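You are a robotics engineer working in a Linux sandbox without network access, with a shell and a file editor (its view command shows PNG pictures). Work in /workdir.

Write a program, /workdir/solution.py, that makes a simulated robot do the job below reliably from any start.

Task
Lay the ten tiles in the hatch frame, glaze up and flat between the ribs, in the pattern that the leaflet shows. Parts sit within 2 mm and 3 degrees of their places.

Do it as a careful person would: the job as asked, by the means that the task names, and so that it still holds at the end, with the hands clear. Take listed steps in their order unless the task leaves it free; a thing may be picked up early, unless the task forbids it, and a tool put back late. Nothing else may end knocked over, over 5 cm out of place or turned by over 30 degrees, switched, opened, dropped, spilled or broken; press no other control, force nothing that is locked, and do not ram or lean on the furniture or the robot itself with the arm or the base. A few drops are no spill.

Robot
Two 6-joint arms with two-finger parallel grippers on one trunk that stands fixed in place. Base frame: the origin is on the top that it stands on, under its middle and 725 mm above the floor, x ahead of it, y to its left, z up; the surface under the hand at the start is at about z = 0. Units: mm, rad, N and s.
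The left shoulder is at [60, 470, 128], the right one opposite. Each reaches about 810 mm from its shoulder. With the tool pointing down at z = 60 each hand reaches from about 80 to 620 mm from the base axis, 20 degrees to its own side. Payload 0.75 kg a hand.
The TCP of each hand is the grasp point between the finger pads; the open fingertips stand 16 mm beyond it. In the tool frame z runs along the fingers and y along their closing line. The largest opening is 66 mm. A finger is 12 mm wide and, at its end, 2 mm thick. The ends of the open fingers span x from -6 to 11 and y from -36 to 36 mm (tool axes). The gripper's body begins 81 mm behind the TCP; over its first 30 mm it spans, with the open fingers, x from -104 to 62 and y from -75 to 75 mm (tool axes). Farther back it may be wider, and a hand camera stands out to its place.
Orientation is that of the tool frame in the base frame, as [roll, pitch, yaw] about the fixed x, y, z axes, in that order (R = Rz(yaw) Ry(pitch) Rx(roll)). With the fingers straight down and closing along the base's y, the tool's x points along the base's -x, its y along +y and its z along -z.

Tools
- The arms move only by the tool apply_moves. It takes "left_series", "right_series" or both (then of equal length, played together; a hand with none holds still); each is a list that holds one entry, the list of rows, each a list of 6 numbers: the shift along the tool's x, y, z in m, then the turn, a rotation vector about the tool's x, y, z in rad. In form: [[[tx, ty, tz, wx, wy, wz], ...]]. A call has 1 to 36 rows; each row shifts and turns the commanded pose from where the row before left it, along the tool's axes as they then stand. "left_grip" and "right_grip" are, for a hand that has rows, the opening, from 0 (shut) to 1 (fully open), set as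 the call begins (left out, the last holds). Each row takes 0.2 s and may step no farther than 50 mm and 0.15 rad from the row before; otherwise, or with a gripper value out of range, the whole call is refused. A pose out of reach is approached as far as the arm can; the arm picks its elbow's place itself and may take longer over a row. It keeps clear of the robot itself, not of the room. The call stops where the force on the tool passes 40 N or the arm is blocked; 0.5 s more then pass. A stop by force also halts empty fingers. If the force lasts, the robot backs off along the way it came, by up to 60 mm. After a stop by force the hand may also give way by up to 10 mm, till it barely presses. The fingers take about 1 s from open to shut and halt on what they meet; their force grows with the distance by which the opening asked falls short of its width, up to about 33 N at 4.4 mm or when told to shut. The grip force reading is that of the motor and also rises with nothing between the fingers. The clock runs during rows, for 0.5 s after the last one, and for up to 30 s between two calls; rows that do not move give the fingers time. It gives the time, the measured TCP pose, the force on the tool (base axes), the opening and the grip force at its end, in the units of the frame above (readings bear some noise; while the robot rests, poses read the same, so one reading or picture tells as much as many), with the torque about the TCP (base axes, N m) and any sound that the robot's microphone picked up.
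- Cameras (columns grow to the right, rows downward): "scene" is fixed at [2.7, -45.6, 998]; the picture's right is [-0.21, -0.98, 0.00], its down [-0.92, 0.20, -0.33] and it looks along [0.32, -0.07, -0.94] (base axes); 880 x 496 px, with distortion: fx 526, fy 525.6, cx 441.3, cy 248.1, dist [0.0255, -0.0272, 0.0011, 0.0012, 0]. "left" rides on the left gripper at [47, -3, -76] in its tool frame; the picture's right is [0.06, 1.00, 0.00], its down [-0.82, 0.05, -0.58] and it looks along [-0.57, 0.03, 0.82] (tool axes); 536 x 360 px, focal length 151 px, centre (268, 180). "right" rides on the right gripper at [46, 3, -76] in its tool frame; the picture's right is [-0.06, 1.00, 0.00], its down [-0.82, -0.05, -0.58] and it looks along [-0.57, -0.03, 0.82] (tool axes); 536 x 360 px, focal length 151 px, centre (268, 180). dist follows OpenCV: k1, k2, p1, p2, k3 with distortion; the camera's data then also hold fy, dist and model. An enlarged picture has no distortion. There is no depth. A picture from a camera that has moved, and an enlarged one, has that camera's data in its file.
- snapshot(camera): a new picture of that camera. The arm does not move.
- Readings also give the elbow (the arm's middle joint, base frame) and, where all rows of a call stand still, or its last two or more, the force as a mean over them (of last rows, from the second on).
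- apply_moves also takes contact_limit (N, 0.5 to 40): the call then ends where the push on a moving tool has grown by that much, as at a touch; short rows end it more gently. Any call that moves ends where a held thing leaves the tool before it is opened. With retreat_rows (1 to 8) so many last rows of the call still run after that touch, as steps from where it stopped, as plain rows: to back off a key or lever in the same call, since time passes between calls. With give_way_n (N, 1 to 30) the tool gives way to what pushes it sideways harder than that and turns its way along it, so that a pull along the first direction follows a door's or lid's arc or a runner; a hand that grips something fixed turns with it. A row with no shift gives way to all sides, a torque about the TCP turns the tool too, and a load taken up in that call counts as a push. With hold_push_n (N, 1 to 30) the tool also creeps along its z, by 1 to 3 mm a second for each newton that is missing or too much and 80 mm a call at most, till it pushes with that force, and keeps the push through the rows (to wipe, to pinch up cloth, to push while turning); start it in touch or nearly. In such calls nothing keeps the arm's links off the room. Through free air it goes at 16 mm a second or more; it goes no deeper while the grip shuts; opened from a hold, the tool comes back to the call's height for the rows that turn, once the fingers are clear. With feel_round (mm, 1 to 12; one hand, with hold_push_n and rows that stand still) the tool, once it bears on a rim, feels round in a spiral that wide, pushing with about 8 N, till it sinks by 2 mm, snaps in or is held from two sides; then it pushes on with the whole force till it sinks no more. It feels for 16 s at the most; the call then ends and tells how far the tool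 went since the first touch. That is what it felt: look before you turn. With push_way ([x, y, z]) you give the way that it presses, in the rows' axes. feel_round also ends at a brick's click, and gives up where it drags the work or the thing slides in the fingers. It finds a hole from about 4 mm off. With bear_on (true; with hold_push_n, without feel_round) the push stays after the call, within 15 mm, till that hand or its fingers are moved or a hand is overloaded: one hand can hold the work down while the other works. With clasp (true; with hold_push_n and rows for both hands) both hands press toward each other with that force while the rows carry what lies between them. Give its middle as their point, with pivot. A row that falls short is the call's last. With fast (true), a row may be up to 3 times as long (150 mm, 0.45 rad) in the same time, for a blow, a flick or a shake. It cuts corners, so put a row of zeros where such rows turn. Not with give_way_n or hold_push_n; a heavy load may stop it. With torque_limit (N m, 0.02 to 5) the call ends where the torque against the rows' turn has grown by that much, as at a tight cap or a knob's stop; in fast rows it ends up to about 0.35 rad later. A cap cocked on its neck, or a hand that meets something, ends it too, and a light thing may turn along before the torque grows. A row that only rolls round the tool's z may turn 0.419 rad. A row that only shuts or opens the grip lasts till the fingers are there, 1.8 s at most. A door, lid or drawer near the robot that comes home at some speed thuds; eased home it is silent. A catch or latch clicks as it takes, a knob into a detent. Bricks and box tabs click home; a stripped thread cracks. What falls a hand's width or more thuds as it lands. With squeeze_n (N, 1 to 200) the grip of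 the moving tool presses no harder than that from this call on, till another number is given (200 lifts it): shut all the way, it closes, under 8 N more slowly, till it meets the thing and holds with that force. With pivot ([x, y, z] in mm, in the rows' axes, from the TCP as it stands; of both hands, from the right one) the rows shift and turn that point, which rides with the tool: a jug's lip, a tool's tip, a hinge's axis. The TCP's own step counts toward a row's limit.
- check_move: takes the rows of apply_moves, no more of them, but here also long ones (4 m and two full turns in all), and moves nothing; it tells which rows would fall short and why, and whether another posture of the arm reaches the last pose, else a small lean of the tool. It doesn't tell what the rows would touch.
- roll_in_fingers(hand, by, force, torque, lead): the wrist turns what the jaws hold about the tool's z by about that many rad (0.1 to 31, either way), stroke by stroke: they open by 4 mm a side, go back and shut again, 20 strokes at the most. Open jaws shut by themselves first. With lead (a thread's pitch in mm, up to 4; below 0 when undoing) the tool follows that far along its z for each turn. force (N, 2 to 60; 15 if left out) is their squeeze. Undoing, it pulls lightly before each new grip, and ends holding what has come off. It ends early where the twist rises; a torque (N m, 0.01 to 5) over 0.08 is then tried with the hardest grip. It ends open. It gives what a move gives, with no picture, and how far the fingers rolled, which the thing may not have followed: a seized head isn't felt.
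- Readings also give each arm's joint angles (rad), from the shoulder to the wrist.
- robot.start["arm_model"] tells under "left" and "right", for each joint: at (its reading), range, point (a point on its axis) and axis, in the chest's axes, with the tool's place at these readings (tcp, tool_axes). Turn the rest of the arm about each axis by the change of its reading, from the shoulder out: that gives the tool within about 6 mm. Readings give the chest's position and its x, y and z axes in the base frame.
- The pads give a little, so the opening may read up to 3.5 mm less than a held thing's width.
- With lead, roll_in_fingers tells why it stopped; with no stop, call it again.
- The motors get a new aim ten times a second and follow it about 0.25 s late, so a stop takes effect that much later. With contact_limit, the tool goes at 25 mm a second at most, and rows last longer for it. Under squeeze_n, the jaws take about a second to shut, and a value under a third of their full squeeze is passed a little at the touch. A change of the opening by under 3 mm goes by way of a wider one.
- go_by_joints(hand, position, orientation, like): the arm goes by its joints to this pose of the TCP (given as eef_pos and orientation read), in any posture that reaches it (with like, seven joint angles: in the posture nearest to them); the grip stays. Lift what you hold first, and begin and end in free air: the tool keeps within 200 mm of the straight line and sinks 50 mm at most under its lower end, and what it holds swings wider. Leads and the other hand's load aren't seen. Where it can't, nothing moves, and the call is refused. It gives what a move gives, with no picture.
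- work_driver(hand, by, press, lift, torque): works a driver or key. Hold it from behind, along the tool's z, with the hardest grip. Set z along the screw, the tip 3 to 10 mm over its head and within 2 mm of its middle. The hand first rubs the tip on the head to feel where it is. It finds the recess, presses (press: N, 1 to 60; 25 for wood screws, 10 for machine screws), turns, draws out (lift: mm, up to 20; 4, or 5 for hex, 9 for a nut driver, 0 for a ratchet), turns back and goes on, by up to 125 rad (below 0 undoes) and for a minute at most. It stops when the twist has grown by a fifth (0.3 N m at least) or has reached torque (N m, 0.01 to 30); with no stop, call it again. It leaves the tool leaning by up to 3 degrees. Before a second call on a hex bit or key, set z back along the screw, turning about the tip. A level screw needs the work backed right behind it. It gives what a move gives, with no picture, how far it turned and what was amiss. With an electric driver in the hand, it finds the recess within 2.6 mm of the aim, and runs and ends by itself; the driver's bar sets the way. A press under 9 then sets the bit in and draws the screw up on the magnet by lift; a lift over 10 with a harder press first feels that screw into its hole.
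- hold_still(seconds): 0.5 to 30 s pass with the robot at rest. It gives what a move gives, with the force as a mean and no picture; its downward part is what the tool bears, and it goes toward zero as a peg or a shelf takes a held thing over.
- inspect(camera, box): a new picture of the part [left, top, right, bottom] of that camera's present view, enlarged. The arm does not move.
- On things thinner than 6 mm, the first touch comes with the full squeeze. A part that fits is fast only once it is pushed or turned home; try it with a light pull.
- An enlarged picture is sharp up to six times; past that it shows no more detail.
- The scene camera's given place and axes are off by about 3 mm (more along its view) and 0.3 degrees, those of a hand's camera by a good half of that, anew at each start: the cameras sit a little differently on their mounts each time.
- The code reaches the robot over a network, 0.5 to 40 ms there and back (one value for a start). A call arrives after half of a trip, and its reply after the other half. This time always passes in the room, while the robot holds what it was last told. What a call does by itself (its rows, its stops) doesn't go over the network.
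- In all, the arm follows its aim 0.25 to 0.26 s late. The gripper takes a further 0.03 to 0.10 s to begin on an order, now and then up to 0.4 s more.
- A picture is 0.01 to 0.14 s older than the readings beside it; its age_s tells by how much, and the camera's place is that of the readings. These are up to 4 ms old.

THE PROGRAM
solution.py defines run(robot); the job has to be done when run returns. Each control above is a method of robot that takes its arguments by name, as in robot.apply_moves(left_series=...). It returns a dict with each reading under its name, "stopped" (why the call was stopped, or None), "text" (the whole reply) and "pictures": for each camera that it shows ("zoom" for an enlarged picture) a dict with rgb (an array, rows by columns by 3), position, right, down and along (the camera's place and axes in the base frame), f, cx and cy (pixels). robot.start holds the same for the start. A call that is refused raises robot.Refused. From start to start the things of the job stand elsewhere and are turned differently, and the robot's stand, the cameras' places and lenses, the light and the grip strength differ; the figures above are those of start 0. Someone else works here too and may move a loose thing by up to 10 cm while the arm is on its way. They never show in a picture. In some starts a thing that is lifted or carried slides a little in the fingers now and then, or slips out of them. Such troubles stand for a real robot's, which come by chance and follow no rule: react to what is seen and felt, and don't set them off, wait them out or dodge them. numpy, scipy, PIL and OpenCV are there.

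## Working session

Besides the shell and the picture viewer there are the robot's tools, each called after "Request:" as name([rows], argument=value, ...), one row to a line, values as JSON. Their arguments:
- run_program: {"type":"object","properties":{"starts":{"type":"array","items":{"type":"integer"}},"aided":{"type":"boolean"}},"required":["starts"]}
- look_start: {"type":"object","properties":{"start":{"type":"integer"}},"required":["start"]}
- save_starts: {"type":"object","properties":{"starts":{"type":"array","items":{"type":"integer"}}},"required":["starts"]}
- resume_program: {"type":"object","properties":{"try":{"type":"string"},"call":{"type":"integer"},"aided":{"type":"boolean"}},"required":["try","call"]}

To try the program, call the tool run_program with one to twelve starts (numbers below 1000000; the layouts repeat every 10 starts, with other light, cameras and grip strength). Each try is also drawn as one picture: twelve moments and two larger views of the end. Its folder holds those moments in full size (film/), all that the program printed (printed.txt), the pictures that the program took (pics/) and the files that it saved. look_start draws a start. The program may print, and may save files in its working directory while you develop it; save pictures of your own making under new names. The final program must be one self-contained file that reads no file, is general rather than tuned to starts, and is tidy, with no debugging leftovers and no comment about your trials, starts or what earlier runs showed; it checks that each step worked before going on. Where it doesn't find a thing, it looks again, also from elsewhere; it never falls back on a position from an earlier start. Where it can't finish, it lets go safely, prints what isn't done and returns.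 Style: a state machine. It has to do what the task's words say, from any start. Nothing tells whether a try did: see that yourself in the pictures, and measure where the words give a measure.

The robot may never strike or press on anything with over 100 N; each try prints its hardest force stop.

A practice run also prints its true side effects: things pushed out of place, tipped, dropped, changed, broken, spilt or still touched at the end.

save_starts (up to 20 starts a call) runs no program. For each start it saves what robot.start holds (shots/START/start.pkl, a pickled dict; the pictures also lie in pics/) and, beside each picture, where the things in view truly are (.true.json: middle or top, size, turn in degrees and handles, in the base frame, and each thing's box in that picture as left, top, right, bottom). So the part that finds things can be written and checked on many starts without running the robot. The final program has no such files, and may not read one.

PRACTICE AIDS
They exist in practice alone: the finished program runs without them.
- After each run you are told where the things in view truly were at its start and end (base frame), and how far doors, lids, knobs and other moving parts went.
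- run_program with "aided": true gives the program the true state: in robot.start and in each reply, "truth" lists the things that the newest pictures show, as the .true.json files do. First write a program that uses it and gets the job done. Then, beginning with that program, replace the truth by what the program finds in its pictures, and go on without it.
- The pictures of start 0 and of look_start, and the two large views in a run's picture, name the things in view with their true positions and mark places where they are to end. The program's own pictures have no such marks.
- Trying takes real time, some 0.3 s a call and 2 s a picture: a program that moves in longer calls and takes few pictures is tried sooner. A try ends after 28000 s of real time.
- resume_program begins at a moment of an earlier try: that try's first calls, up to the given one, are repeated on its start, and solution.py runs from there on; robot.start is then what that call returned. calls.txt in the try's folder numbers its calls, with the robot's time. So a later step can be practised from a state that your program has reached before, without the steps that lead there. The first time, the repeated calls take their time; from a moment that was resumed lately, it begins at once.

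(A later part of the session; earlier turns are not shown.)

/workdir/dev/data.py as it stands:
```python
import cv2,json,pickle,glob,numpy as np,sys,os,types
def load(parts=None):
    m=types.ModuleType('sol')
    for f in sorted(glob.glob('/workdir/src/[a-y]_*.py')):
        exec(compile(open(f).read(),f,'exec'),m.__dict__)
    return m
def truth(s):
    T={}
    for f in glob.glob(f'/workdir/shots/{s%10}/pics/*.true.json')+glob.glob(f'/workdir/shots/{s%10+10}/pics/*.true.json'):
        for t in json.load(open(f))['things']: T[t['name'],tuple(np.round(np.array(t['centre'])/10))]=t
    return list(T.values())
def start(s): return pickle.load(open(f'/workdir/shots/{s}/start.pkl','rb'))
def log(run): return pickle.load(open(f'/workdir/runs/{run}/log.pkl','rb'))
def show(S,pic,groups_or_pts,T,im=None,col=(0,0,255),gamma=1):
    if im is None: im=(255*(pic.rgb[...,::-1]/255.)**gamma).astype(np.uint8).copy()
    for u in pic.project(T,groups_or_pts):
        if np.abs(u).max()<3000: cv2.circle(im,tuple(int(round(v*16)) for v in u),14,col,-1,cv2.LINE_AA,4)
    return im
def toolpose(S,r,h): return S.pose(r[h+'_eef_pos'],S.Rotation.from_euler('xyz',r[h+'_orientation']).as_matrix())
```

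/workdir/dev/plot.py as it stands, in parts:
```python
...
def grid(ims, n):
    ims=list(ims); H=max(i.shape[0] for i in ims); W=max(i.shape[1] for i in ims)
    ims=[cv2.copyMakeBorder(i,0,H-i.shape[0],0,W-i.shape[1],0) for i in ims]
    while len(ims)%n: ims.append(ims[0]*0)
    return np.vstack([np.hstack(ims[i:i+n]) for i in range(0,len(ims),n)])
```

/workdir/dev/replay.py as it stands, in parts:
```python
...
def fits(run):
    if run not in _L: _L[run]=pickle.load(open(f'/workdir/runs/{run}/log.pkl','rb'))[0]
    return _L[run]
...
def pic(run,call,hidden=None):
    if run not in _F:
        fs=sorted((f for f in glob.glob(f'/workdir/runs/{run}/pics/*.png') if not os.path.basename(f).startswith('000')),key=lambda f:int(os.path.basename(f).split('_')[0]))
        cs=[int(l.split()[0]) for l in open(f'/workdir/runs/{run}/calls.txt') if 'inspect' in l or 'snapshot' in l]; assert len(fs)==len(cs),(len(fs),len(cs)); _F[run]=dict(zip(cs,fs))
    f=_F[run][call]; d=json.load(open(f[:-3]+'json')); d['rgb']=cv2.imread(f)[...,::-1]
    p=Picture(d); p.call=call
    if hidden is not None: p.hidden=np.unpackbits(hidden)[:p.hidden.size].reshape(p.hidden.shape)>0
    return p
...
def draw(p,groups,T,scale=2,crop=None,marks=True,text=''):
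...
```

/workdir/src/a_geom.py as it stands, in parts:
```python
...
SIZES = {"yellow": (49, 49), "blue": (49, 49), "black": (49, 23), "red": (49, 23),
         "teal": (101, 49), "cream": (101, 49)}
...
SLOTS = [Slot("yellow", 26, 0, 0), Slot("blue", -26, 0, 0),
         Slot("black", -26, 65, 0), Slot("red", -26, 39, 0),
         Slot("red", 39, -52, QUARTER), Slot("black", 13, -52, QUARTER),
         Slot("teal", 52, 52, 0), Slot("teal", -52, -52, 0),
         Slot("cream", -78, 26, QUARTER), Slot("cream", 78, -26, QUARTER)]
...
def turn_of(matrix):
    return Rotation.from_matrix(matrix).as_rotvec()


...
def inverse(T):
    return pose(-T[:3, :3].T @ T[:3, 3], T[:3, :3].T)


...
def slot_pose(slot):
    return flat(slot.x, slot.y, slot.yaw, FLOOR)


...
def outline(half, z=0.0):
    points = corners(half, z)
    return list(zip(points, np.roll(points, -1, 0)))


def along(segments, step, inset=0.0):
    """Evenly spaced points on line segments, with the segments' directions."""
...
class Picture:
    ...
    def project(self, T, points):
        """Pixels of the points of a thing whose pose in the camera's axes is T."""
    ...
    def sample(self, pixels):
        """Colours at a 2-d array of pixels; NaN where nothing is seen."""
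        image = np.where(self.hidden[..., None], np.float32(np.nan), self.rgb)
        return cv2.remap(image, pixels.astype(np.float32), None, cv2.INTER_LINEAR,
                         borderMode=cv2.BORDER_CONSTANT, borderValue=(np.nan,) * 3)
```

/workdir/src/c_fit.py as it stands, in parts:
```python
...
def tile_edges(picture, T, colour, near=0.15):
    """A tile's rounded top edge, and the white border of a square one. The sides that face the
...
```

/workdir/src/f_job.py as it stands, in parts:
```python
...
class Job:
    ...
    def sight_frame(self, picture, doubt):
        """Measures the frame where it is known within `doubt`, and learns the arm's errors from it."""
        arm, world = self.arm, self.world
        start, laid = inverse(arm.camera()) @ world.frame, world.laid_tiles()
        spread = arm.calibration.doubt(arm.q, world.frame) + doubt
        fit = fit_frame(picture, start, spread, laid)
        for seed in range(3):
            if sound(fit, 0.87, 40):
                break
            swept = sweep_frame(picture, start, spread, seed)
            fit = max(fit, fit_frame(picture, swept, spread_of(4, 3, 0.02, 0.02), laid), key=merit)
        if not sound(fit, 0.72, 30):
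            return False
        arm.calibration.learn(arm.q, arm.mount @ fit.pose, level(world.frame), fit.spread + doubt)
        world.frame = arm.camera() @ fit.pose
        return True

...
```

View /workdir/v/a.png

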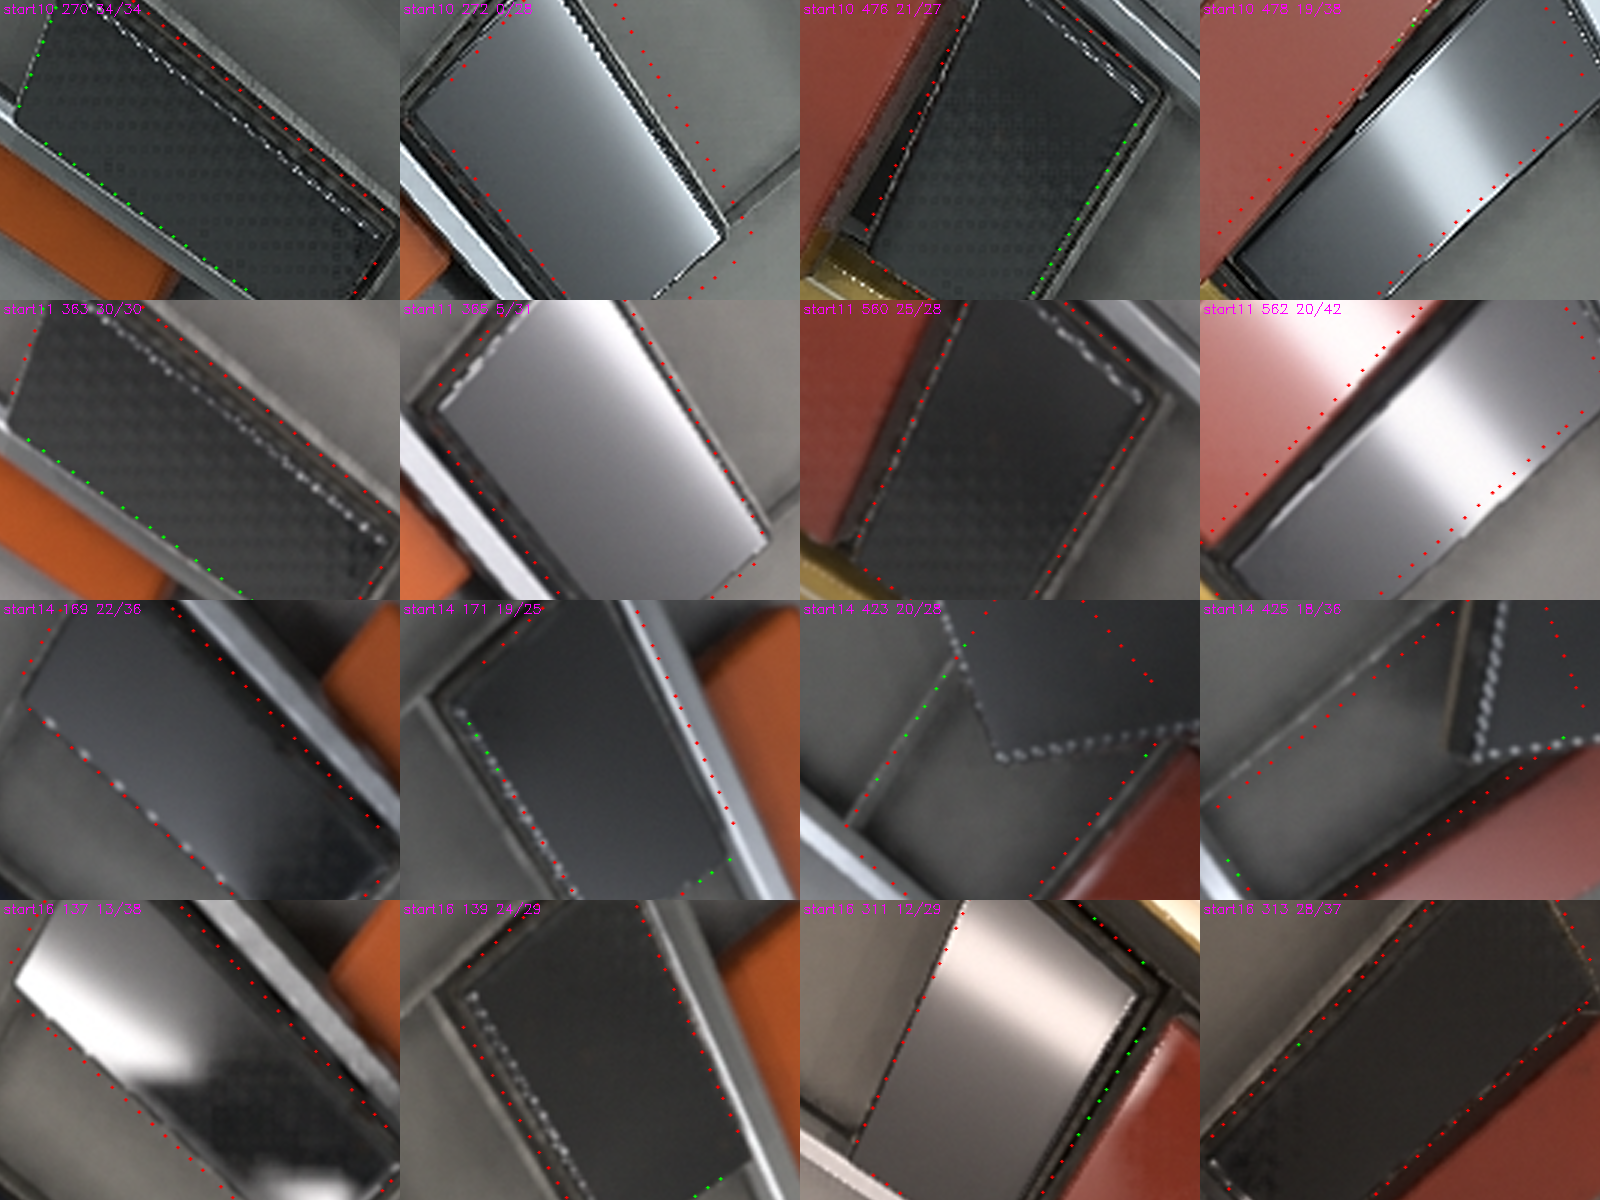

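```bash
cd /workdir/dev; cat > t.py <<'E'
from replay import *
ims=[]
for run in ['009_start2','009_start7','010_start10','010_start11','010_start14','010_start16']:
    es=[e for e in fits(run) if e['name']=='fit_tile' and e['args'][0]=='black' and e['state'] in('lay',)]
    for sl in (2,5):
        s=[e for e in es if e['slot']==sl]
        if not s: continue
        print(run,sl,[(e['call'],'%d/%d'%(e['fit'][3],e['fit'][2])) for e in s][:16])
        e=s[0]
        p=pic(run,e['call'],e['hidden']); T=e['args'][1]
        ims.append(draw(p,tile_edges(p,T,'black'),T,2,(400,400),True,f"{run[-7:]} {e['call']} {e['fit'][3]:.0f}/{e['fit'][2]:.0f}"))
cv2.imwrite('../v/a.png',grid(ims,4))
E
python3 t.py
```

```text
009_start2 2 [(136, '15/15'), (142, '16/16'), (144, '16/16'), (146, '15/16'), (148, '15/15'), (151, '16/16'), (154, '16/16'), (156, '15/15'), (158, '16/16'), (164, '15/16'), (170, '14/16'), (173, '15/16')]
009_start7 2 [(220, '20/20'), (226, '20/20'), (228, '20/20'), (230, '20/20'), (232, '20/20'), (238, '20/20')]
010_start10 2 [(252, '17/19'), (252, '20/20'), (254, '19/19'), (254, '20/20'), (257, '19/19'), (257, '19/19')]
010_start10 5 [(440, '14/19'), (440, '14/19'), (442, '13/19'), (442, '13/19'), (445, '13/19'), (445, '13/19')]
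010_start11 2 [(129, '18/21'), (129, '20/20'), (131, '18/20'), (131, '21/21'), (135, '18/21'), (135, '21/22'), (140, '20/22'), (140, '41/41'), (146, '40/43'), (146, '42/45'), (152, '30/43'), (152, '43/43'), (158, '42/44'), (158, '42/44'), (164, '42/44'), (164, '42/44')]
010_start11 5 [(517, '14/21'), (517, '14/21'), (519, '13/21'), (519, '13/21')]
010_start14 2 [(110, '13/21'), (110, '18/23'), (112, '13/22'), (112, '22/32'), (115, '19/31'), (115, '24/31'), (118, '13/31'), (118, '24/31'), (124, '24/31'), (124, '25/31'), (130, '25/31'), (130, '25/31'), (136, '25/31'), (136, '26/31'), (142, '25/31'), (142, '25/31')]
010_start14 5 [(360, '14/20'), (360, '18/20'), (363, '18/21'), (363, '18/21'), (365, '13/21'), (365, '17/19'), (371, '17/19'), (371, '19/21'), (377, '15/20'), (377, '15/20'), (381, '17/20'), (381, '15/18')]
010_start16 2 [(107, '18/22'), (107, '21/22'), (109, '17/22'), (109, '20/23'), (111, '16/22'), (111, '31/32'), (117, '21/32'), (117, '21/21'), (123, '19/23'), (123, '19/23')]
010_start16 5 [(246, '17/19'), (246, '17/20'), (248, '17/19'), (248, '17/20'), (250, '17/19'), (250, '19/21'), (256, '15/22'), (256, '18/22'), (265, '17/21'), (265, '18/20'), (270, '20/20'), (270, '20/20'), (272, '19/20'), (272, '19/20'), (274, '18/20'), (274, '18/20')]
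```

View /workdir/v/a.png

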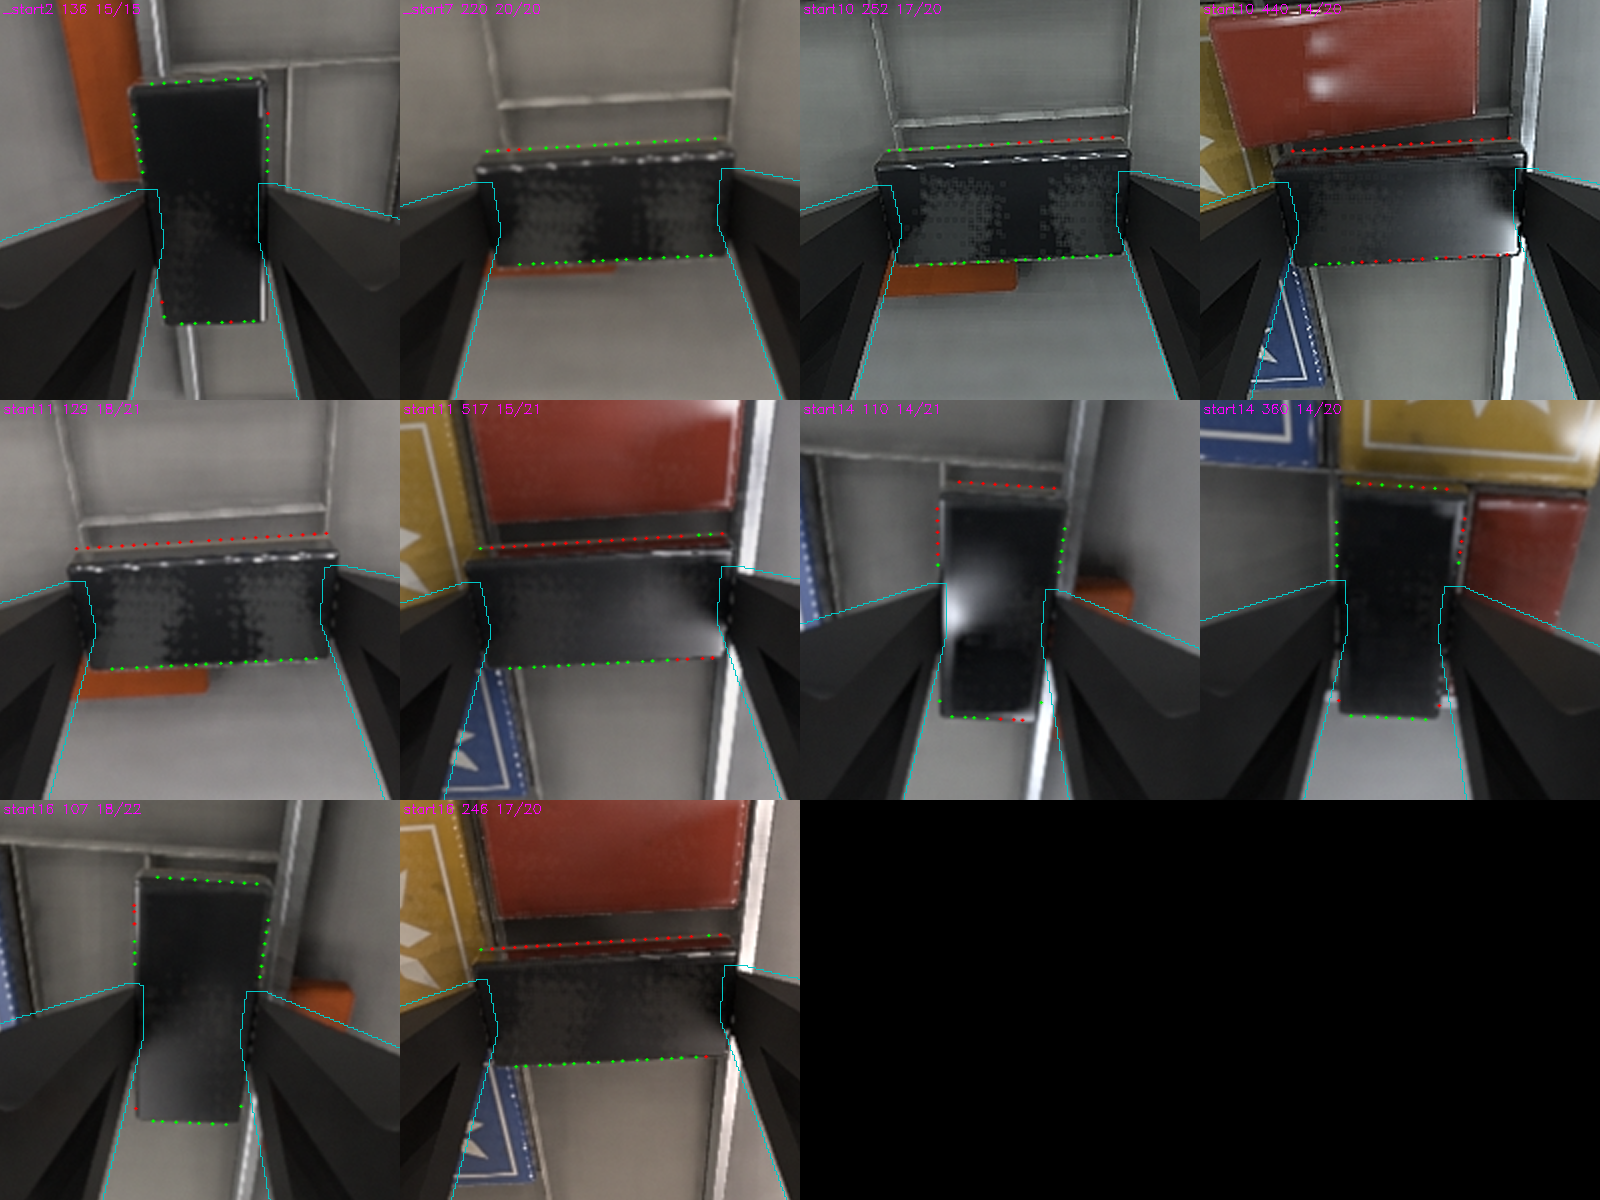

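```bash
cd /workdir/dev; cat > t.py <<'E'
from replay import *
for run in ['010_start10','010_start11','010_start14','010_start16']:
    es=[e for e in fits(run) if e['name']=='fit_tile' and e['state'] in('lay','carry_over','set_down','recover')]
    print('==',run); n=0
    for a,b in zip(es[::2],es[1::2]):
        assert a['call']==b['call']
        T0=a['mount']@a['args'][1]; A=a['mount']@a['fit'][0]; B=b['mount']@b['fit'][0]
        d=lambda X: np.r_[X[:3,3]-T0[:3,3],np.degrees(turn_of(X[:3,:3]@T0[:3,:3].T))]
        n+=1
        if np.abs(d(B)).max()>2.0 or a['fit'][3]<.75*a['fit'][2]:
            print(a['call'],a['state'][:5],a['args'][0],'firm %d/%d'%(a['fit'][3],a['fit'][2]),d(A),'slid %d/%d'%(b['fit'][3],b['fit'][2]),d(B))
    print(n)
E
python3 t.py
```

```text
== 010_start10
35 set_d yellow firm 94/105 [ 0.4 -0.  -2.4  0.1 -0.5 -0. ] slid 104/105 [-0.1 -0.  -3.5 -0.   0.4  0. ]
250 carry black firm 19/19 [-0.1  0.  -0.1 -0.  -0.3 -0.1] slid 19/19 [-0.1 -0.  -0.4 -0.1 -3.5 -0.1]
252 lay black firm 17/19 [ 0.1 -0.  -0.1 -0.1 -0.2 -0.2] slid 20/20 [ 0.1 -0.  -0.5 -0.2 -5.1 -0.2]
254 lay black firm 19/19 [-0.1  0.  -0.   0.  -0.2 -0. ] slid 20/20 [ 0.3  0.   0.6  0.   4.3 -0. ]
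313 carry red firm 33/33 [ 0.   0.  -0.2 -0.1  0.1 -0.3] slid 33/33 [-0.4  0.1 -0.5 -0.2  4.7 -0.5]
364 set_d red firm 24/33 [-0.5  0.1  0.1 -0.  -0.  -0.1] slid 29/33 [-1.5 -0.1 -0.9 -0.1  6.2 -0.1]
381 carry red firm 35/42 [-0.1 -0.3 -0.   0.1  0.2 -0.3] slid 41/42 [-1.9  0.4 -3.4 -0.1  6.2  0.1]
383 lay red firm 36/42 [ 0.2  0.  -0.1 -0.  -0.1 -0.2] slid 36/38 [ -1.    0.1   0.5   0.  -11.6   0.3]
385 lay red firm 34/38 [ 0.9 -0.  -0.5  0.  -0.4 -0.1] slid 35/36 [ 0.8  0.  -0.5 -0.  -2.5  0. ]
390 lay red firm 31/38 [ 1.1 -0.  -0.6  0.  -0.5  0. ] slid 33/35 [ 0.7  0.  -0.2 -0.  -6.1  0.1]
440 lay black firm 14/19 [-0.5  0.   0.2 -0.  -0.1 -0.1] slid 14/19 [-0.6  0.  -0.1 -0.1 -1.4 -0.1]
442 lay black firm 13/19 [-0.5  0.   0.2 -0.  -0.1 -0. ] slid 13/19 [-0.6  0.   0.1 -0.1 -0.2 -0.1]
445 lay black firm 13/19 [-0.5  0.   0.2 -0.  -0.  -0.1] slid 13/19 [-0.4  0.   0.7 -0.   4.4 -0.1]
586 lay teal firm 80/119 [-0.1  0.6  0.1 -0.1 -0.4 -0.5] slid 106/118 [ 0.7  0.1  0.2  0.  -5.7 -0.3]
591 lay teal firm 82/92 [ 0.5  0.2 -0.7 -0.1 -2.7  0.7] slid 82/92 [ 0.4 -0.1  0.2  0.1 -4.3  0.2]
594 lay teal firm 81/90 [ 0.6  0.4 -0.7 -0.1 -2.7  0.4] slid 81/90 [ 0.9 -0.1  0.5 -0.  -3.8  0.2]
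599 lay teal firm 79/87 [ 0.4  0.   0.1  0.  -3.2 -0.1] slid 79/87 [ 0.4  0.   0.1 -0.  -3.4 -0.1]
60
== 010_start11
127 carry black firm 18/21 [-0.3 -0.   0.   0.  -0.3  0. ] slid 21/21 [-0.4  0.  -0.4 -0.  -4.1 -0.1]
129 lay black firm 18/21 [-0.1  0.   0.  -0.  -0.  -0.1] slid 20/20 [-0.3 -0.  -0.6 -0.1 -6.  -0.2]
131 lay black firm 18/20 [-0.1  0.   0.   0.  -0.1  0. ] slid 21/21 [ 0.2 -0.   0.7  0.   6.5  0.1]
135 lay black firm 18/21 [-0.  -0.  -0.   0.  -0.   0.1] slid 21/22 [ 0.5 -0.   2.1  0.  11.1  0.1]
140 lay black firm 20/22 [-0.9 -0.   0.4  0.  -0.2  0. ] slid 41/41 [ 0.3  0.   3.6 -0.   6.6  0.2]
152 lay black firm 30/43 [ 0.2  0.  -0.3  0.   0.  -0. ] slid 43/43 [ 0.6  0.   2.8 -0.1  3.4 -0.1]
184 carry black firm 21/46 [ 1.  -0.  -0.4 -0.   0.3 -0. ] slid 43/43 [-2.2  0.   3.1 -0.1  0.6 -0. ]
206 recov black firm 28/43 [ 0.  -0.  -0.1 -0.  -0.  -0. ] slid 35/42 [-0.2 -0.  -2.8 -0.1 -5.1 -0. ]
208 carry black firm 25/42 [-0.2  0.   0.1 -0.  -0.1 -0. ] slid 21/46 [ 3.9 -0.  -0.5 -0.   1.3 -0. ]
210 lay black firm 20/23 [ 0.5  0.  -0.2 -0.   0.1 -0.1] slid 42/42 [-0.  -0.  -2.  -0.1 -4.6 -0. ]
214 lay black firm 10/22 [ 0.5 -0.  -0.  -0.   0.3 -0.1] slid 22/22 [  3.    0.   -2.5   0.1 -12.7   0.1]
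273 carry black firm 19/22 [-0.2 -0.   0.1  0.1 -0.   0.1] slid 21/21 [ -0.7  -0.   -1.    0.1 -10.5   0.2]
275 lay black firm 18/21 [ 0.1 -0.  -0.  -0.  -0.  -0. ] slid 19/20 [ -0.8   0.   -0.7  -0.  -11.5  -0. ]
279 lay black firm 17/20 [-0.2 -0.   0.1  0.  -0.   0.1] slid 20/20 [-0.5 -0.  -0.1  0.1 -3.1  0.1]
299 lay black firm 19/20 [-0.1 -0.   0.   0.  -0.1  0.1] slid 21/21 [ 0.8  0.   0.4  0.  10.3  0. ]
305 lay black firm 18/21 [ 0.2 -0.  -0.1 -0.  -0.  -0.1] slid 20/20 [-0.5  0.  -0.5 -0.1 -9.2 -0.1]
317 lay black firm 19/20 [-0.3 -0.   0.   0.  -0.4  0.1] slid 17/20 [ 0.1 -0.   0.1  0.1  2.9  0.1]
323 lay black firm 19/20 [-0.3 -0.   0.   0.  -0.5  0.1] slid 21/21 [0.6 0.  0.5 0.  9.9 0.1]
329 lay black firm 18/21 [ 0.2 -0.  -0.1 -0.  -0.  -0.1] slid 21/21 [ 0.9 -0.   1.1 -0.1 13.1 -0.1]
337 carry black firm 19/22 [-0.1 -0.   0.   0.  -0.   0.1] slid 21/21 [ -0.6   0.   -0.9   0.1 -10.    0.1]
339 lay black firm 18/21 [ 0.1 -0.  -0.1 -0.  -0.1 -0.1] slid 19/20 [ -0.7   0.   -0.7  -0.1 -11.2  -0.1]
341 lay black firm 17/20 [-0.3 -0.   0.1  0.1 -0.2  0.3] slid 20/21 [0.4 0.  0.5 0.2 9.4 0.4]
410 carry red firm 32/35 [ 0.1  0.1 -0.1  0.   0.2  0.1] slid 34/36 [-0.1  0.1 -0.1  0.   3.5  0.1]
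462 carry red firm 34/45 [-0.3  0.3  0.1 -0.1  0.2  0.4] slid 33/44 [ 0.3  0.   1.6  0.  -2.7 -0.1]
517 lay black firm 14/21 [-0.   0.  -0.  -0.  -0.  -0.1] slid 14/21 [-0.1 -0.  -0.2 -0.1 -2.1 -0.2]
519 lay black firm 13/21 [ 0.  -0.  -0.  -0.   0.  -0.1] slid 13/21 [ 0.  -0.  -0.1 -0.1 -0.4 -0.2]
87
== 010_start14
110 lay black firm 13/21 [-0.4  0.   0.2 -0.   0.1  0. ] slid 18/23 [-1.6 -0.4 -2.5  0.1  7.  -0.6]
112 lay black firm 13/22 [ 0.1  0.1 -0.  -0.  -0.  -0.1] slid 22/32 [1.6 0.  1.4 0.  5.2 0.1]
115 lay black firm 19/31 [0.7 0.1 0.2 0.  0.4 0.1] slid 24/31 [1.1 0.1 1.4 0.  0.1 0.2]
118 lay black firm 13/31 [-0.1  0.   0.1 -0.  -0.  -0. ] slid 24/31 [ 1.6  0.2  2.  -0.1  1.8  0. ]
154 lay black firm 24/31 [-0.1  0.1  0.1 -0.   0.1  0. ] slid 25/31 [-0.4  0.1 -0.  -0.   2.2 -0.1]
291 carry red firm 30/40 [-0.  -0.1  0.1  0.  -0.2  0.2] slid 29/37 [-1.3 -0.4 -1.4  0.1 -1.3 -0.1]
293 lay red firm 32/40 [-0.  -0.1  0.1  0.  -0.1  0.1] slid 33/37 [-1.9 -0.2 -0.8  0.  -6.4  0.4]
295 lay red firm 33/40 [ 0.  -0.2  0.1  0.   0.   0.1] slid 31/37 [-1.8 -0.3 -0.6  0.1 -6.2  0.3]
301 lay red firm 30/40 [ 0.   0.   0.1 -0.   0.   0.1] slid 33/37 [-1.9 -0.1 -0.9  0.  -5.8  0.4]
307 lay red firm 35/40 [-0.  -0.1  0.1  0.  -0.   0.1] slid 35/37 [-1.9 -0.2 -1.   0.1 -5.4  0.3]
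313 lay red firm 31/40 [-0.  -0.2  0.1  0.  -0.   0.1] slid 33/37 [-1.9 -0.2 -0.9  0.1 -5.5  0.3]
358 carry black firm 18/20 [ 0.1 -0.1  0.1  0.  -0.5 -0.1] slid 18/20 [ 0.4 -0.1  1.1  0.  -3.4  0. ]
360 lay black firm 14/20 [ 0.1  0.2 -0.  -0.  -0.3  0.1] slid 18/20 [-1.6  0.7 -3.2 -0.2  4.6  0.3]
363 lay black firm 18/21 [-0.  -0.1 -0.1  0.   0.1 -0.1] slid 18/21 [-0.4 -0.1 -0.9  0.   2.7 -0.2]
365 lay black firm 13/21 [-0.   0.   0.  -0.   0.  -0.1] slid 17/19 [-3.1 -0.3 -3.3  0.1 -3.3 -0.3]
506 lay teal firm 120/120 [ 0.4 -0.3  0.5  0.  -4.4  0.1] slid 120/120 [ 0.4 -0.3  0.5  0.  -4.8  0.1]
79
== 010_start16
107 lay black firm 18/22 [ 0.1  0.   0.   0.  -0.1  0.1] slid 21/22 [-0.7 -0.4 -1.7  0.2  3.3 -0.3]
109 lay black firm 17/22 [ 0.1  0.   0.   0.  -0.1  0.1] slid 20/23 [-0.7 -0.4 -1.7  0.2  3.7 -0.2]
111 lay black firm 16/22 [-0.  -0.  -0.1  0.   0.   0.1] slid 31/32 [ 0.9 -0.3 -0.3  0.1  8.6 -0.3]
117 lay black firm 21/32 [-0.  -0.  -0.1  0.   0.  -0.2] slid 21/21 [-0.9  0.3  0.2 -0.  -8.6  0.3]
178 carry red firm 33/35 [ 0.1 -0.1 -0.1  0.   0.1 -0. ] slid 35/36 [-0.1 -0.1 -0.2  0.   3.  -0.1]
211 carry red firm 31/42 [ 0.  -0.   0.2  0.   0.1  0. ] slid 31/42 [ 1.2  0.1  2.   0.  -1.4  0.3]
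215 lay red firm 31/42 [-0.   0.1  0.2 -0.  -0.2  0.2] slid 30/41 [-0.2  0.1  0.4  0.  -2.4  0.2]
221 lay red firm 32/42 [ 0.   0.2  0.2 -0.  -0.1  0.2] slid 33/42 [ 0.5  0.1  1.4  0.  -2.7  0. ]
244 carry black firm 19/19 [-0.1  0.  -0.1 -0.  -0.3 -0.1] slid 19/20 [-0.1 -0.  -0.2 -0.1 -2.3 -0.1]
246 lay black firm 17/19 [-0.1  0.  -0.  -0.1 -0.1 -0.2] slid 17/20 [-0.1 -0.  -0.3 -0.1 -2.8 -0.2]
250 lay black firm 17/19 [-0.   0.  -0.  -0.1 -0.1 -0.2] slid 19/21 [ 0.5  0.   1.9 -0.1 11.3 -0.3]
256 lay black firm 15/22 [ 0.3  0.   0.  -0.   0.1 -0.1] slid 18/22 [-1.  -0.   2.1  0.   5.2  0.1]
261 recov black firm 18/21 [-1.2  0.   0.5 -0.1 -0.3 -0.4] slid 20/21 [-1.8  0.  -0.9 -0.3 -6.7 -0.3]
265 lay black firm 17/21 [-0.   0.  -0.  -0.1 -0.  -0.2] slid 18/20 [ -0.5  -0.   -1.1  -0.1 -11.4  -0.1]
274 lay black firm 18/20 [-0.1  0.  -0.  -0.  -0.1 -0.1] slid 18/20 [-0.3  0.  -0.2 -0.1 -3.6 -0.1]
380 carry teal firm 90/122 [-1.3 -0.   0.   0.1  0.   0.1] slid 112/120 [-1.6  0.  -0.1  0.2 -0.1  0.1]
382 lay teal firm 82/122 [-1.3  0.   0.4  0.  -0.3 -0. ] slid 111/121 [-1.7  0.   0.5 -0.4 -0.2 -0.1]
387 carry teal firm 85/122 [-0.9 -0.   0.3  0.1  0.4  0.1] slid 108/120 [-1.9  0.  -0.1  0.2 -0.1  0.1]
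625 carry cream firm 80/124 [-0.5  0.   0.6  0.   0.8 -0. ] slid 104/123 [-1.4  0.1  0.5 -0.2  0.2  0.1]
87
```

```bash
cd /workdir/dev; sed -n '/^ 354 /,/^ 405 /p' ../runs/010_start10/log.txt | cut -c1-200 | tail -62
```

```text
 365   562       drive l [  0.7  -1.  -33.7] miss [ 1.2  0.6 -0.7] at [191.4  46.8  12.5] gap 48.0
 366   563       drive l [ -1.2  -0.6 -10.2] miss [ 0.1 -0.8  2.3] at [190.2  45.4   4.6] gap 48.0
 367   565       drive l [-0.1  0.8 -5.3] miss [ 0.2 -1.2  5.2] at [190.3  45.    4.5] gap 48.0
 369   568       drive l [-0.1 -0.1 40.3] miss [-0.  -1.8 -0.9] at [190.9  41.4  44.1] gap 63.0
 369   568 CHOOSE 
 370   573       drive l [103.6 473.2 174.6] miss [-0.   0.8 -0.9] at [300.  517.7 219.1] gap 63.0
 370   573 APPROACH Slot(colour='red', x=39, y=-52, yaw=1.5707963267948966) right [190.  45.   0.] r=531 direct=True width 23 grip [  0.   0.   5.   0.   0. 180.]
 371   578       drive r [ -70.6  564.6 -169.4] miss [ 2.4  3.2 -0.9] at [214.4  48.3  48.9] gap 65.9
 372   578     tile 44/44 moved [ 0.7  0.7 -2.4 -0.2  0.   0.3]
 372   578 GRASP 
 373   580       drive r [-21.    3.4 -32.2] miss [-0.3  1.2  0.8] at [193.   53.1  18.8] gap 38.2
 374   580     tile 36/37 moved [ 0.7 -0.1  1.  -0.  -0.1 -0.3]
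 375   582       drive r [  0.9  -1.4 -13.8] miss [ 1.3 -1.1 -0. ] at [195.4  50.8   5. ] gap 38.2
 376   582     tile 42/42 moved [ 0.1 -0.2  0.3  0.  -0.2  0. ]
 378   585       drive r [ 0.3  0.1 40. ] miss [-0.3  0.6 -0.8] at [195.1  51.6  44.4] gap 22.0
 378   585 CARRY_OVER hand in tile [  1.3  -0.    4.9   0.2  -0.  180. ] gap 22.0
 380   595       drive r [  35.9 -279.9   11. ] miss [-0.1  1.7  0.6] at [ 235.  -225.2   54.2] gap 22.0
 381   595     tile 35/42 moved [ 0.1  0.3 -0.  -0.1 -0.2 -0.3]
 381   595     tile 41/42 moved [ 1.9 -0.4 -3.4  0.1 -6.2  0.1]
 381   595    surprise 30.3 [ 1.9 -0.4 -3.4  0.1 -6.2  0.1] sd [0.7 0.3 0.7 0.7 2.2 0.5]
 381   595     frame 172/190 moved [ 0.5 -1.1 -0.1  0.5  0.6  0. ]
 381   595    BIAS [-2.2  0.9]
 381   595 LAY hand in tile [  0.3   0.4   8.3   9.9   0.2 179.7] gap 22.0
 382   597       drive r [  2.1  -2.5 -22.6] miss [1.4 1.3 1.1] at [ 238.5 -227.9   32.1] gap 22.0
 383   597     tile 36/42 moved [-0.2 -0.  -0.1 -0.   0.1 -0.2]
 383   597     tile 36/38 moved [ 1.  -0.1  0.4  0.  11.6  0.3]
 383   597    surprise 21.1 [ 1.  -0.1  0.4  0.  11.6  0.3] sd [1.  0.3 0.8 0.7 2.9 0.6]
 383   597     frame 147/168 moved [ 0.2 -0.2 -0.4 -0.1 -0.1 -0.2]
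 383   597    offset 1.33 11.7 21.8 [-0.6 -1.3 16.8 -0.  11.9  0. ]
 384   599       drive r [ -0.6  -2.9 -13.9] miss [1.2 2.4 2. ] at [ 240.6 -226.7   21.2] gap 22.0
 385   599     tile 34/38 moved [-0.8  0.  -0.6  0.   0.4 -0.1]
 385   599     tile 35/36 moved [-0.7 -0.  -0.5  0.   2.5  0. ]
 385   599     frame 131/139 moved [-0.1  0.1  0.7  0.1 -0.   0.3]
 385   599    offset 2.50 4.7 5.2 [-1.8 -2.4  5.  -0.   0.5 -0.3]
 386   601       drive r [-1.5 -2.5  0.2] miss [ 1.5  2.  -0. ] at [ 240.6 -227.2   21.4] gap 22.0
 387   602       drive r [-1.5 -2.  -0.9] miss [1.2 1.  1.3] at [ 240.3 -228.2   21.8] gap 22.0
 388   603       drive r [-1.3 -1.  -1.3] miss [0.5 0.3 0.3] at [ 239.5 -228.8   20.7] gap 22.0
 389   604       drive r [-0.4 -0.3  0.1] miss [ 0.3 -0.2  0.2] at [ 239.3 -229.4   21. ] gap 22.0
 390   604     tile 31/38 moved [-1.1  0.  -0.7  0.   0.5  0. ]
 390   604     tile 33/35 moved [-0.7 -0.  -0.3  0.1  6.1  0.1]
 390   604    surprise 16.0 [-0.7 -0.  -0.3  0.1  6.1  0.1] sd [1.3 0.3 0.8 0.7 3.  0.6]
 390   604     frame 124/131 moved [-0.   0.2  0.   0.   0.1 -0.1]
 390   604    offset 0.30 2.9 7.6 [ 0.1  0.3  5.2  0.7  5.2 -0. ]
 391   606 CHECK 
 392   607       drive r [ 0.4 -0.2 18.9] miss [-0.3  0.3 -1.6] at [ 239.2 -229.    38.4] gap 29.8
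 393   610       drive r [-59.2 -19.3   7.4] miss [0.8 0.4 0.6] at [ 178.6 -249.5   45.6] gap 65.8
 394   610     frame 48/51 moved [-0.5  0.4 -0.7  0.1 -0.  -0.4]
 394   610     tile 19/33 moved [ 0.1 -1.   0.5  0.5  6.7  1.6]
 395   613       drive r [72.3 80.7 -1.4] miss [-0.3 -1.6  1. ] at [ 251.  -169.7   45.9] gap 65.8
 396   613     frame 173/203 moved [ 0.1  0.   0.9 -0.3 -0.6  0.2]
 396   613     tile 27/27 moved [-4.4  1.7 -1.1 -0.5 10.4 -1.9]
 396   613    TRUE red tilt 13 z [8.0, 29.0] at [ 7.1 -1.2] mends 0 -> mend
 396   613 MEND 
 397   615       drive r [-13.6 -59.1  -8.1] miss [ 0.4  2.3 -0.4] at [ 238.7 -226.5   37.1] gap 0.0
 398   616       drive r [ -0.7  -2.1 -14.6] miss [0.6 0.2 1.1] at [ 238.9 -228.5   23.6] gap 0.0
 399   618   STOPPED stopped in row 5 (right hand): the force on the tool passed its limit at 49 N (the readings are from after the stop); the commanded pose is now the measured one
 399   618 RECOVER 
 401   621       drive r [ 0.5 -0.3 21. ] miss [1.  1.2 1.9] at [ 240.6 -226.1   47. ] gap 0.2
 402   624 SURVEY 
 403   625       drive l [ 0.  -0.8  0.9] miss [2.3 1.1 2.2] at [302.3 518.  222.2] gap 63.0
 404   631       drive r [  48.2 -292.5  173.5] miss [-0.7  0.5  4.1] at [ 299.3 -516.6  224.1] gap 66.2
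 405   631 MEASURE loose 5 frame [ 285.1 -197.2    0.     0.     0.   -88. ]
```

```bash
cd /workdir/dev; cat > t.py <<'E'
from replay import *
ims=[]
for run,calls,col in [('010_start10',[376,381,383,390],'red'),('010_start14',[286,291,295,313],'red'),('010_start14',[105,108,110,154],'black')]:
    es=[e for e in fits(run) if e['name']=='fit_tile']
    T=None
    for c in calls:
        e=min(es,key=lambda e:abs(e['call']-c))
        p=pic(run,e['call'],e['hidden'])
        if e['state']=='grasp': X=e['fit'][0]
        else:
            T=e['args'][1] if T is None else T; X=T
        im=draw(p,[],X,2,None,False)
        for z,colr in((10,(0,255,0)),(0,(255,255,0))):
            for u in (p.project(X,along(outline(np.array(SIZES[col])/2,z),3)[0])+.5)*2-.5: cv2.circle(im,tuple(int(round(v*16)) for v in u),14,colr,-1,cv2.LINE_AA,4)
        u=(p.project(X,[0,0,10])*2).astype(int); im=im[max(0,u[1]-230):u[1]+170,u[0]-200:u[0]+200].copy(); cv2.putText(im,f"{run[-7:]} {e['call']} {e['state']}",(3,13),0,.45,(255,0,255))
        ims.append(im)
cv2.imwrite('../v/a.png',grid(ims,4))
E
python3 t.py
```

```text
(no output)
```

View /workdir/v/a.png

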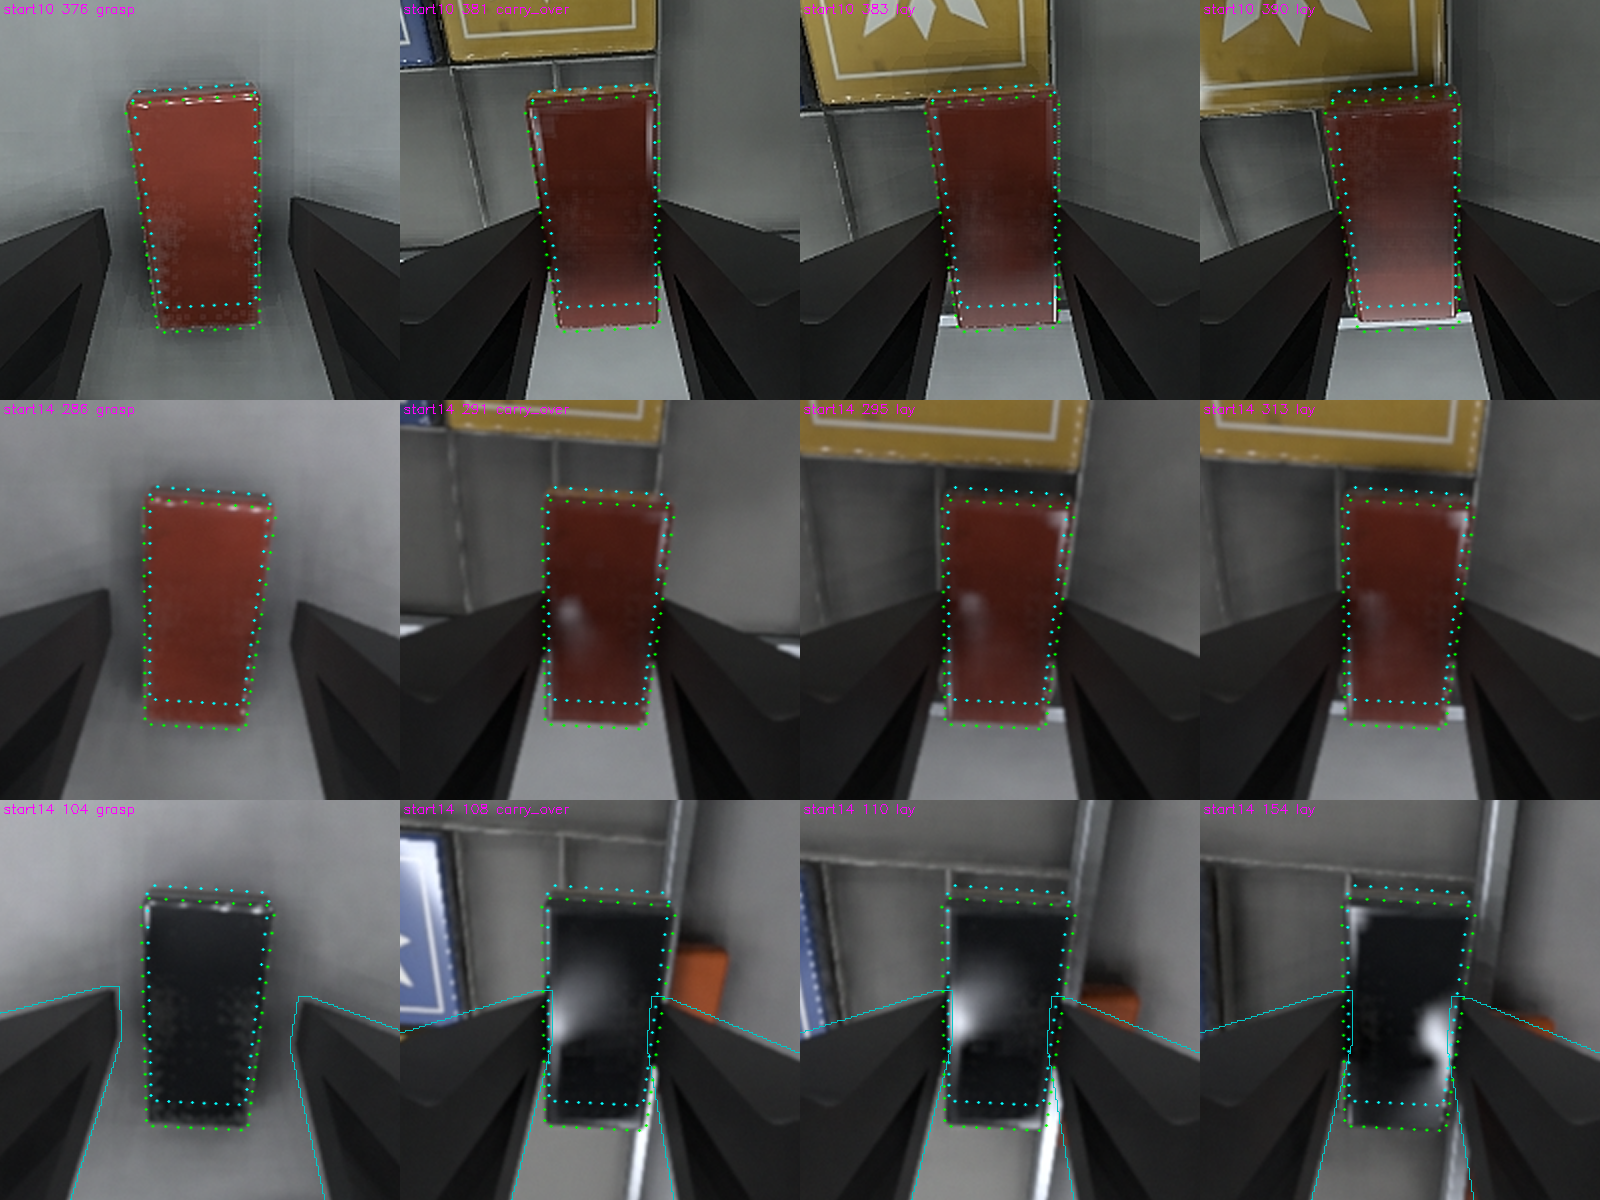

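```bash
cd /workdir/dev; cat > t.py <<'E'
from replay import *
ims=[]
for run,calls in [('010_start10',[270,272,476,478]),('010_start11',[363,365,560,562]),('010_start14',[169,171]),('010_start16',[137,139,311,313])]:
    for c in calls:
        e=[e for e in fits(run) if e['name']=='fit_tile' and e['call']==c][0]; f=[e for e in fits(run) if e['name']=='fit_frame' and e['call']==c][-1]
        p=pic(run,c); T=f['fit'][0]@slot_pose(SLOTS[e['slot']]); eye=inverse(T)[:3,3]
        x,y=np.meshgrid(np.arange(-31,31,1/6),np.arange(-18,18,1/6))
        im=np.nan_to_num(p.sample(p.project(T,np.dstack([x,-y,0*x+10]))))[...,::-1]; im=(255*(im/255)**.7).astype(np.uint8).copy()
        for a,b in outline((24.5,11.5)):
            for t in (0.0,.25,.5,.75):
                u=a+(b-a)*t; cv2.circle(im,(int((u[0]+31)*6),int((18-u[1])*6)),1,(0,255,0),-1)
        d=eye[:2]/np.linalg.norm(eye[:2])*30; cv2.arrowedLine(im,(186,108),(int(186+d[0]),int(108-d[1])),(0,255,255))
        cv2.putText(im,f"{run[-7:]} {c}",(3,13),0,.45,(255,0,255)); ims.append(im)
cv2.imwrite('../v/a.png',grid(ims,4))
E
python3 t.py
```

```text
(no output)
```

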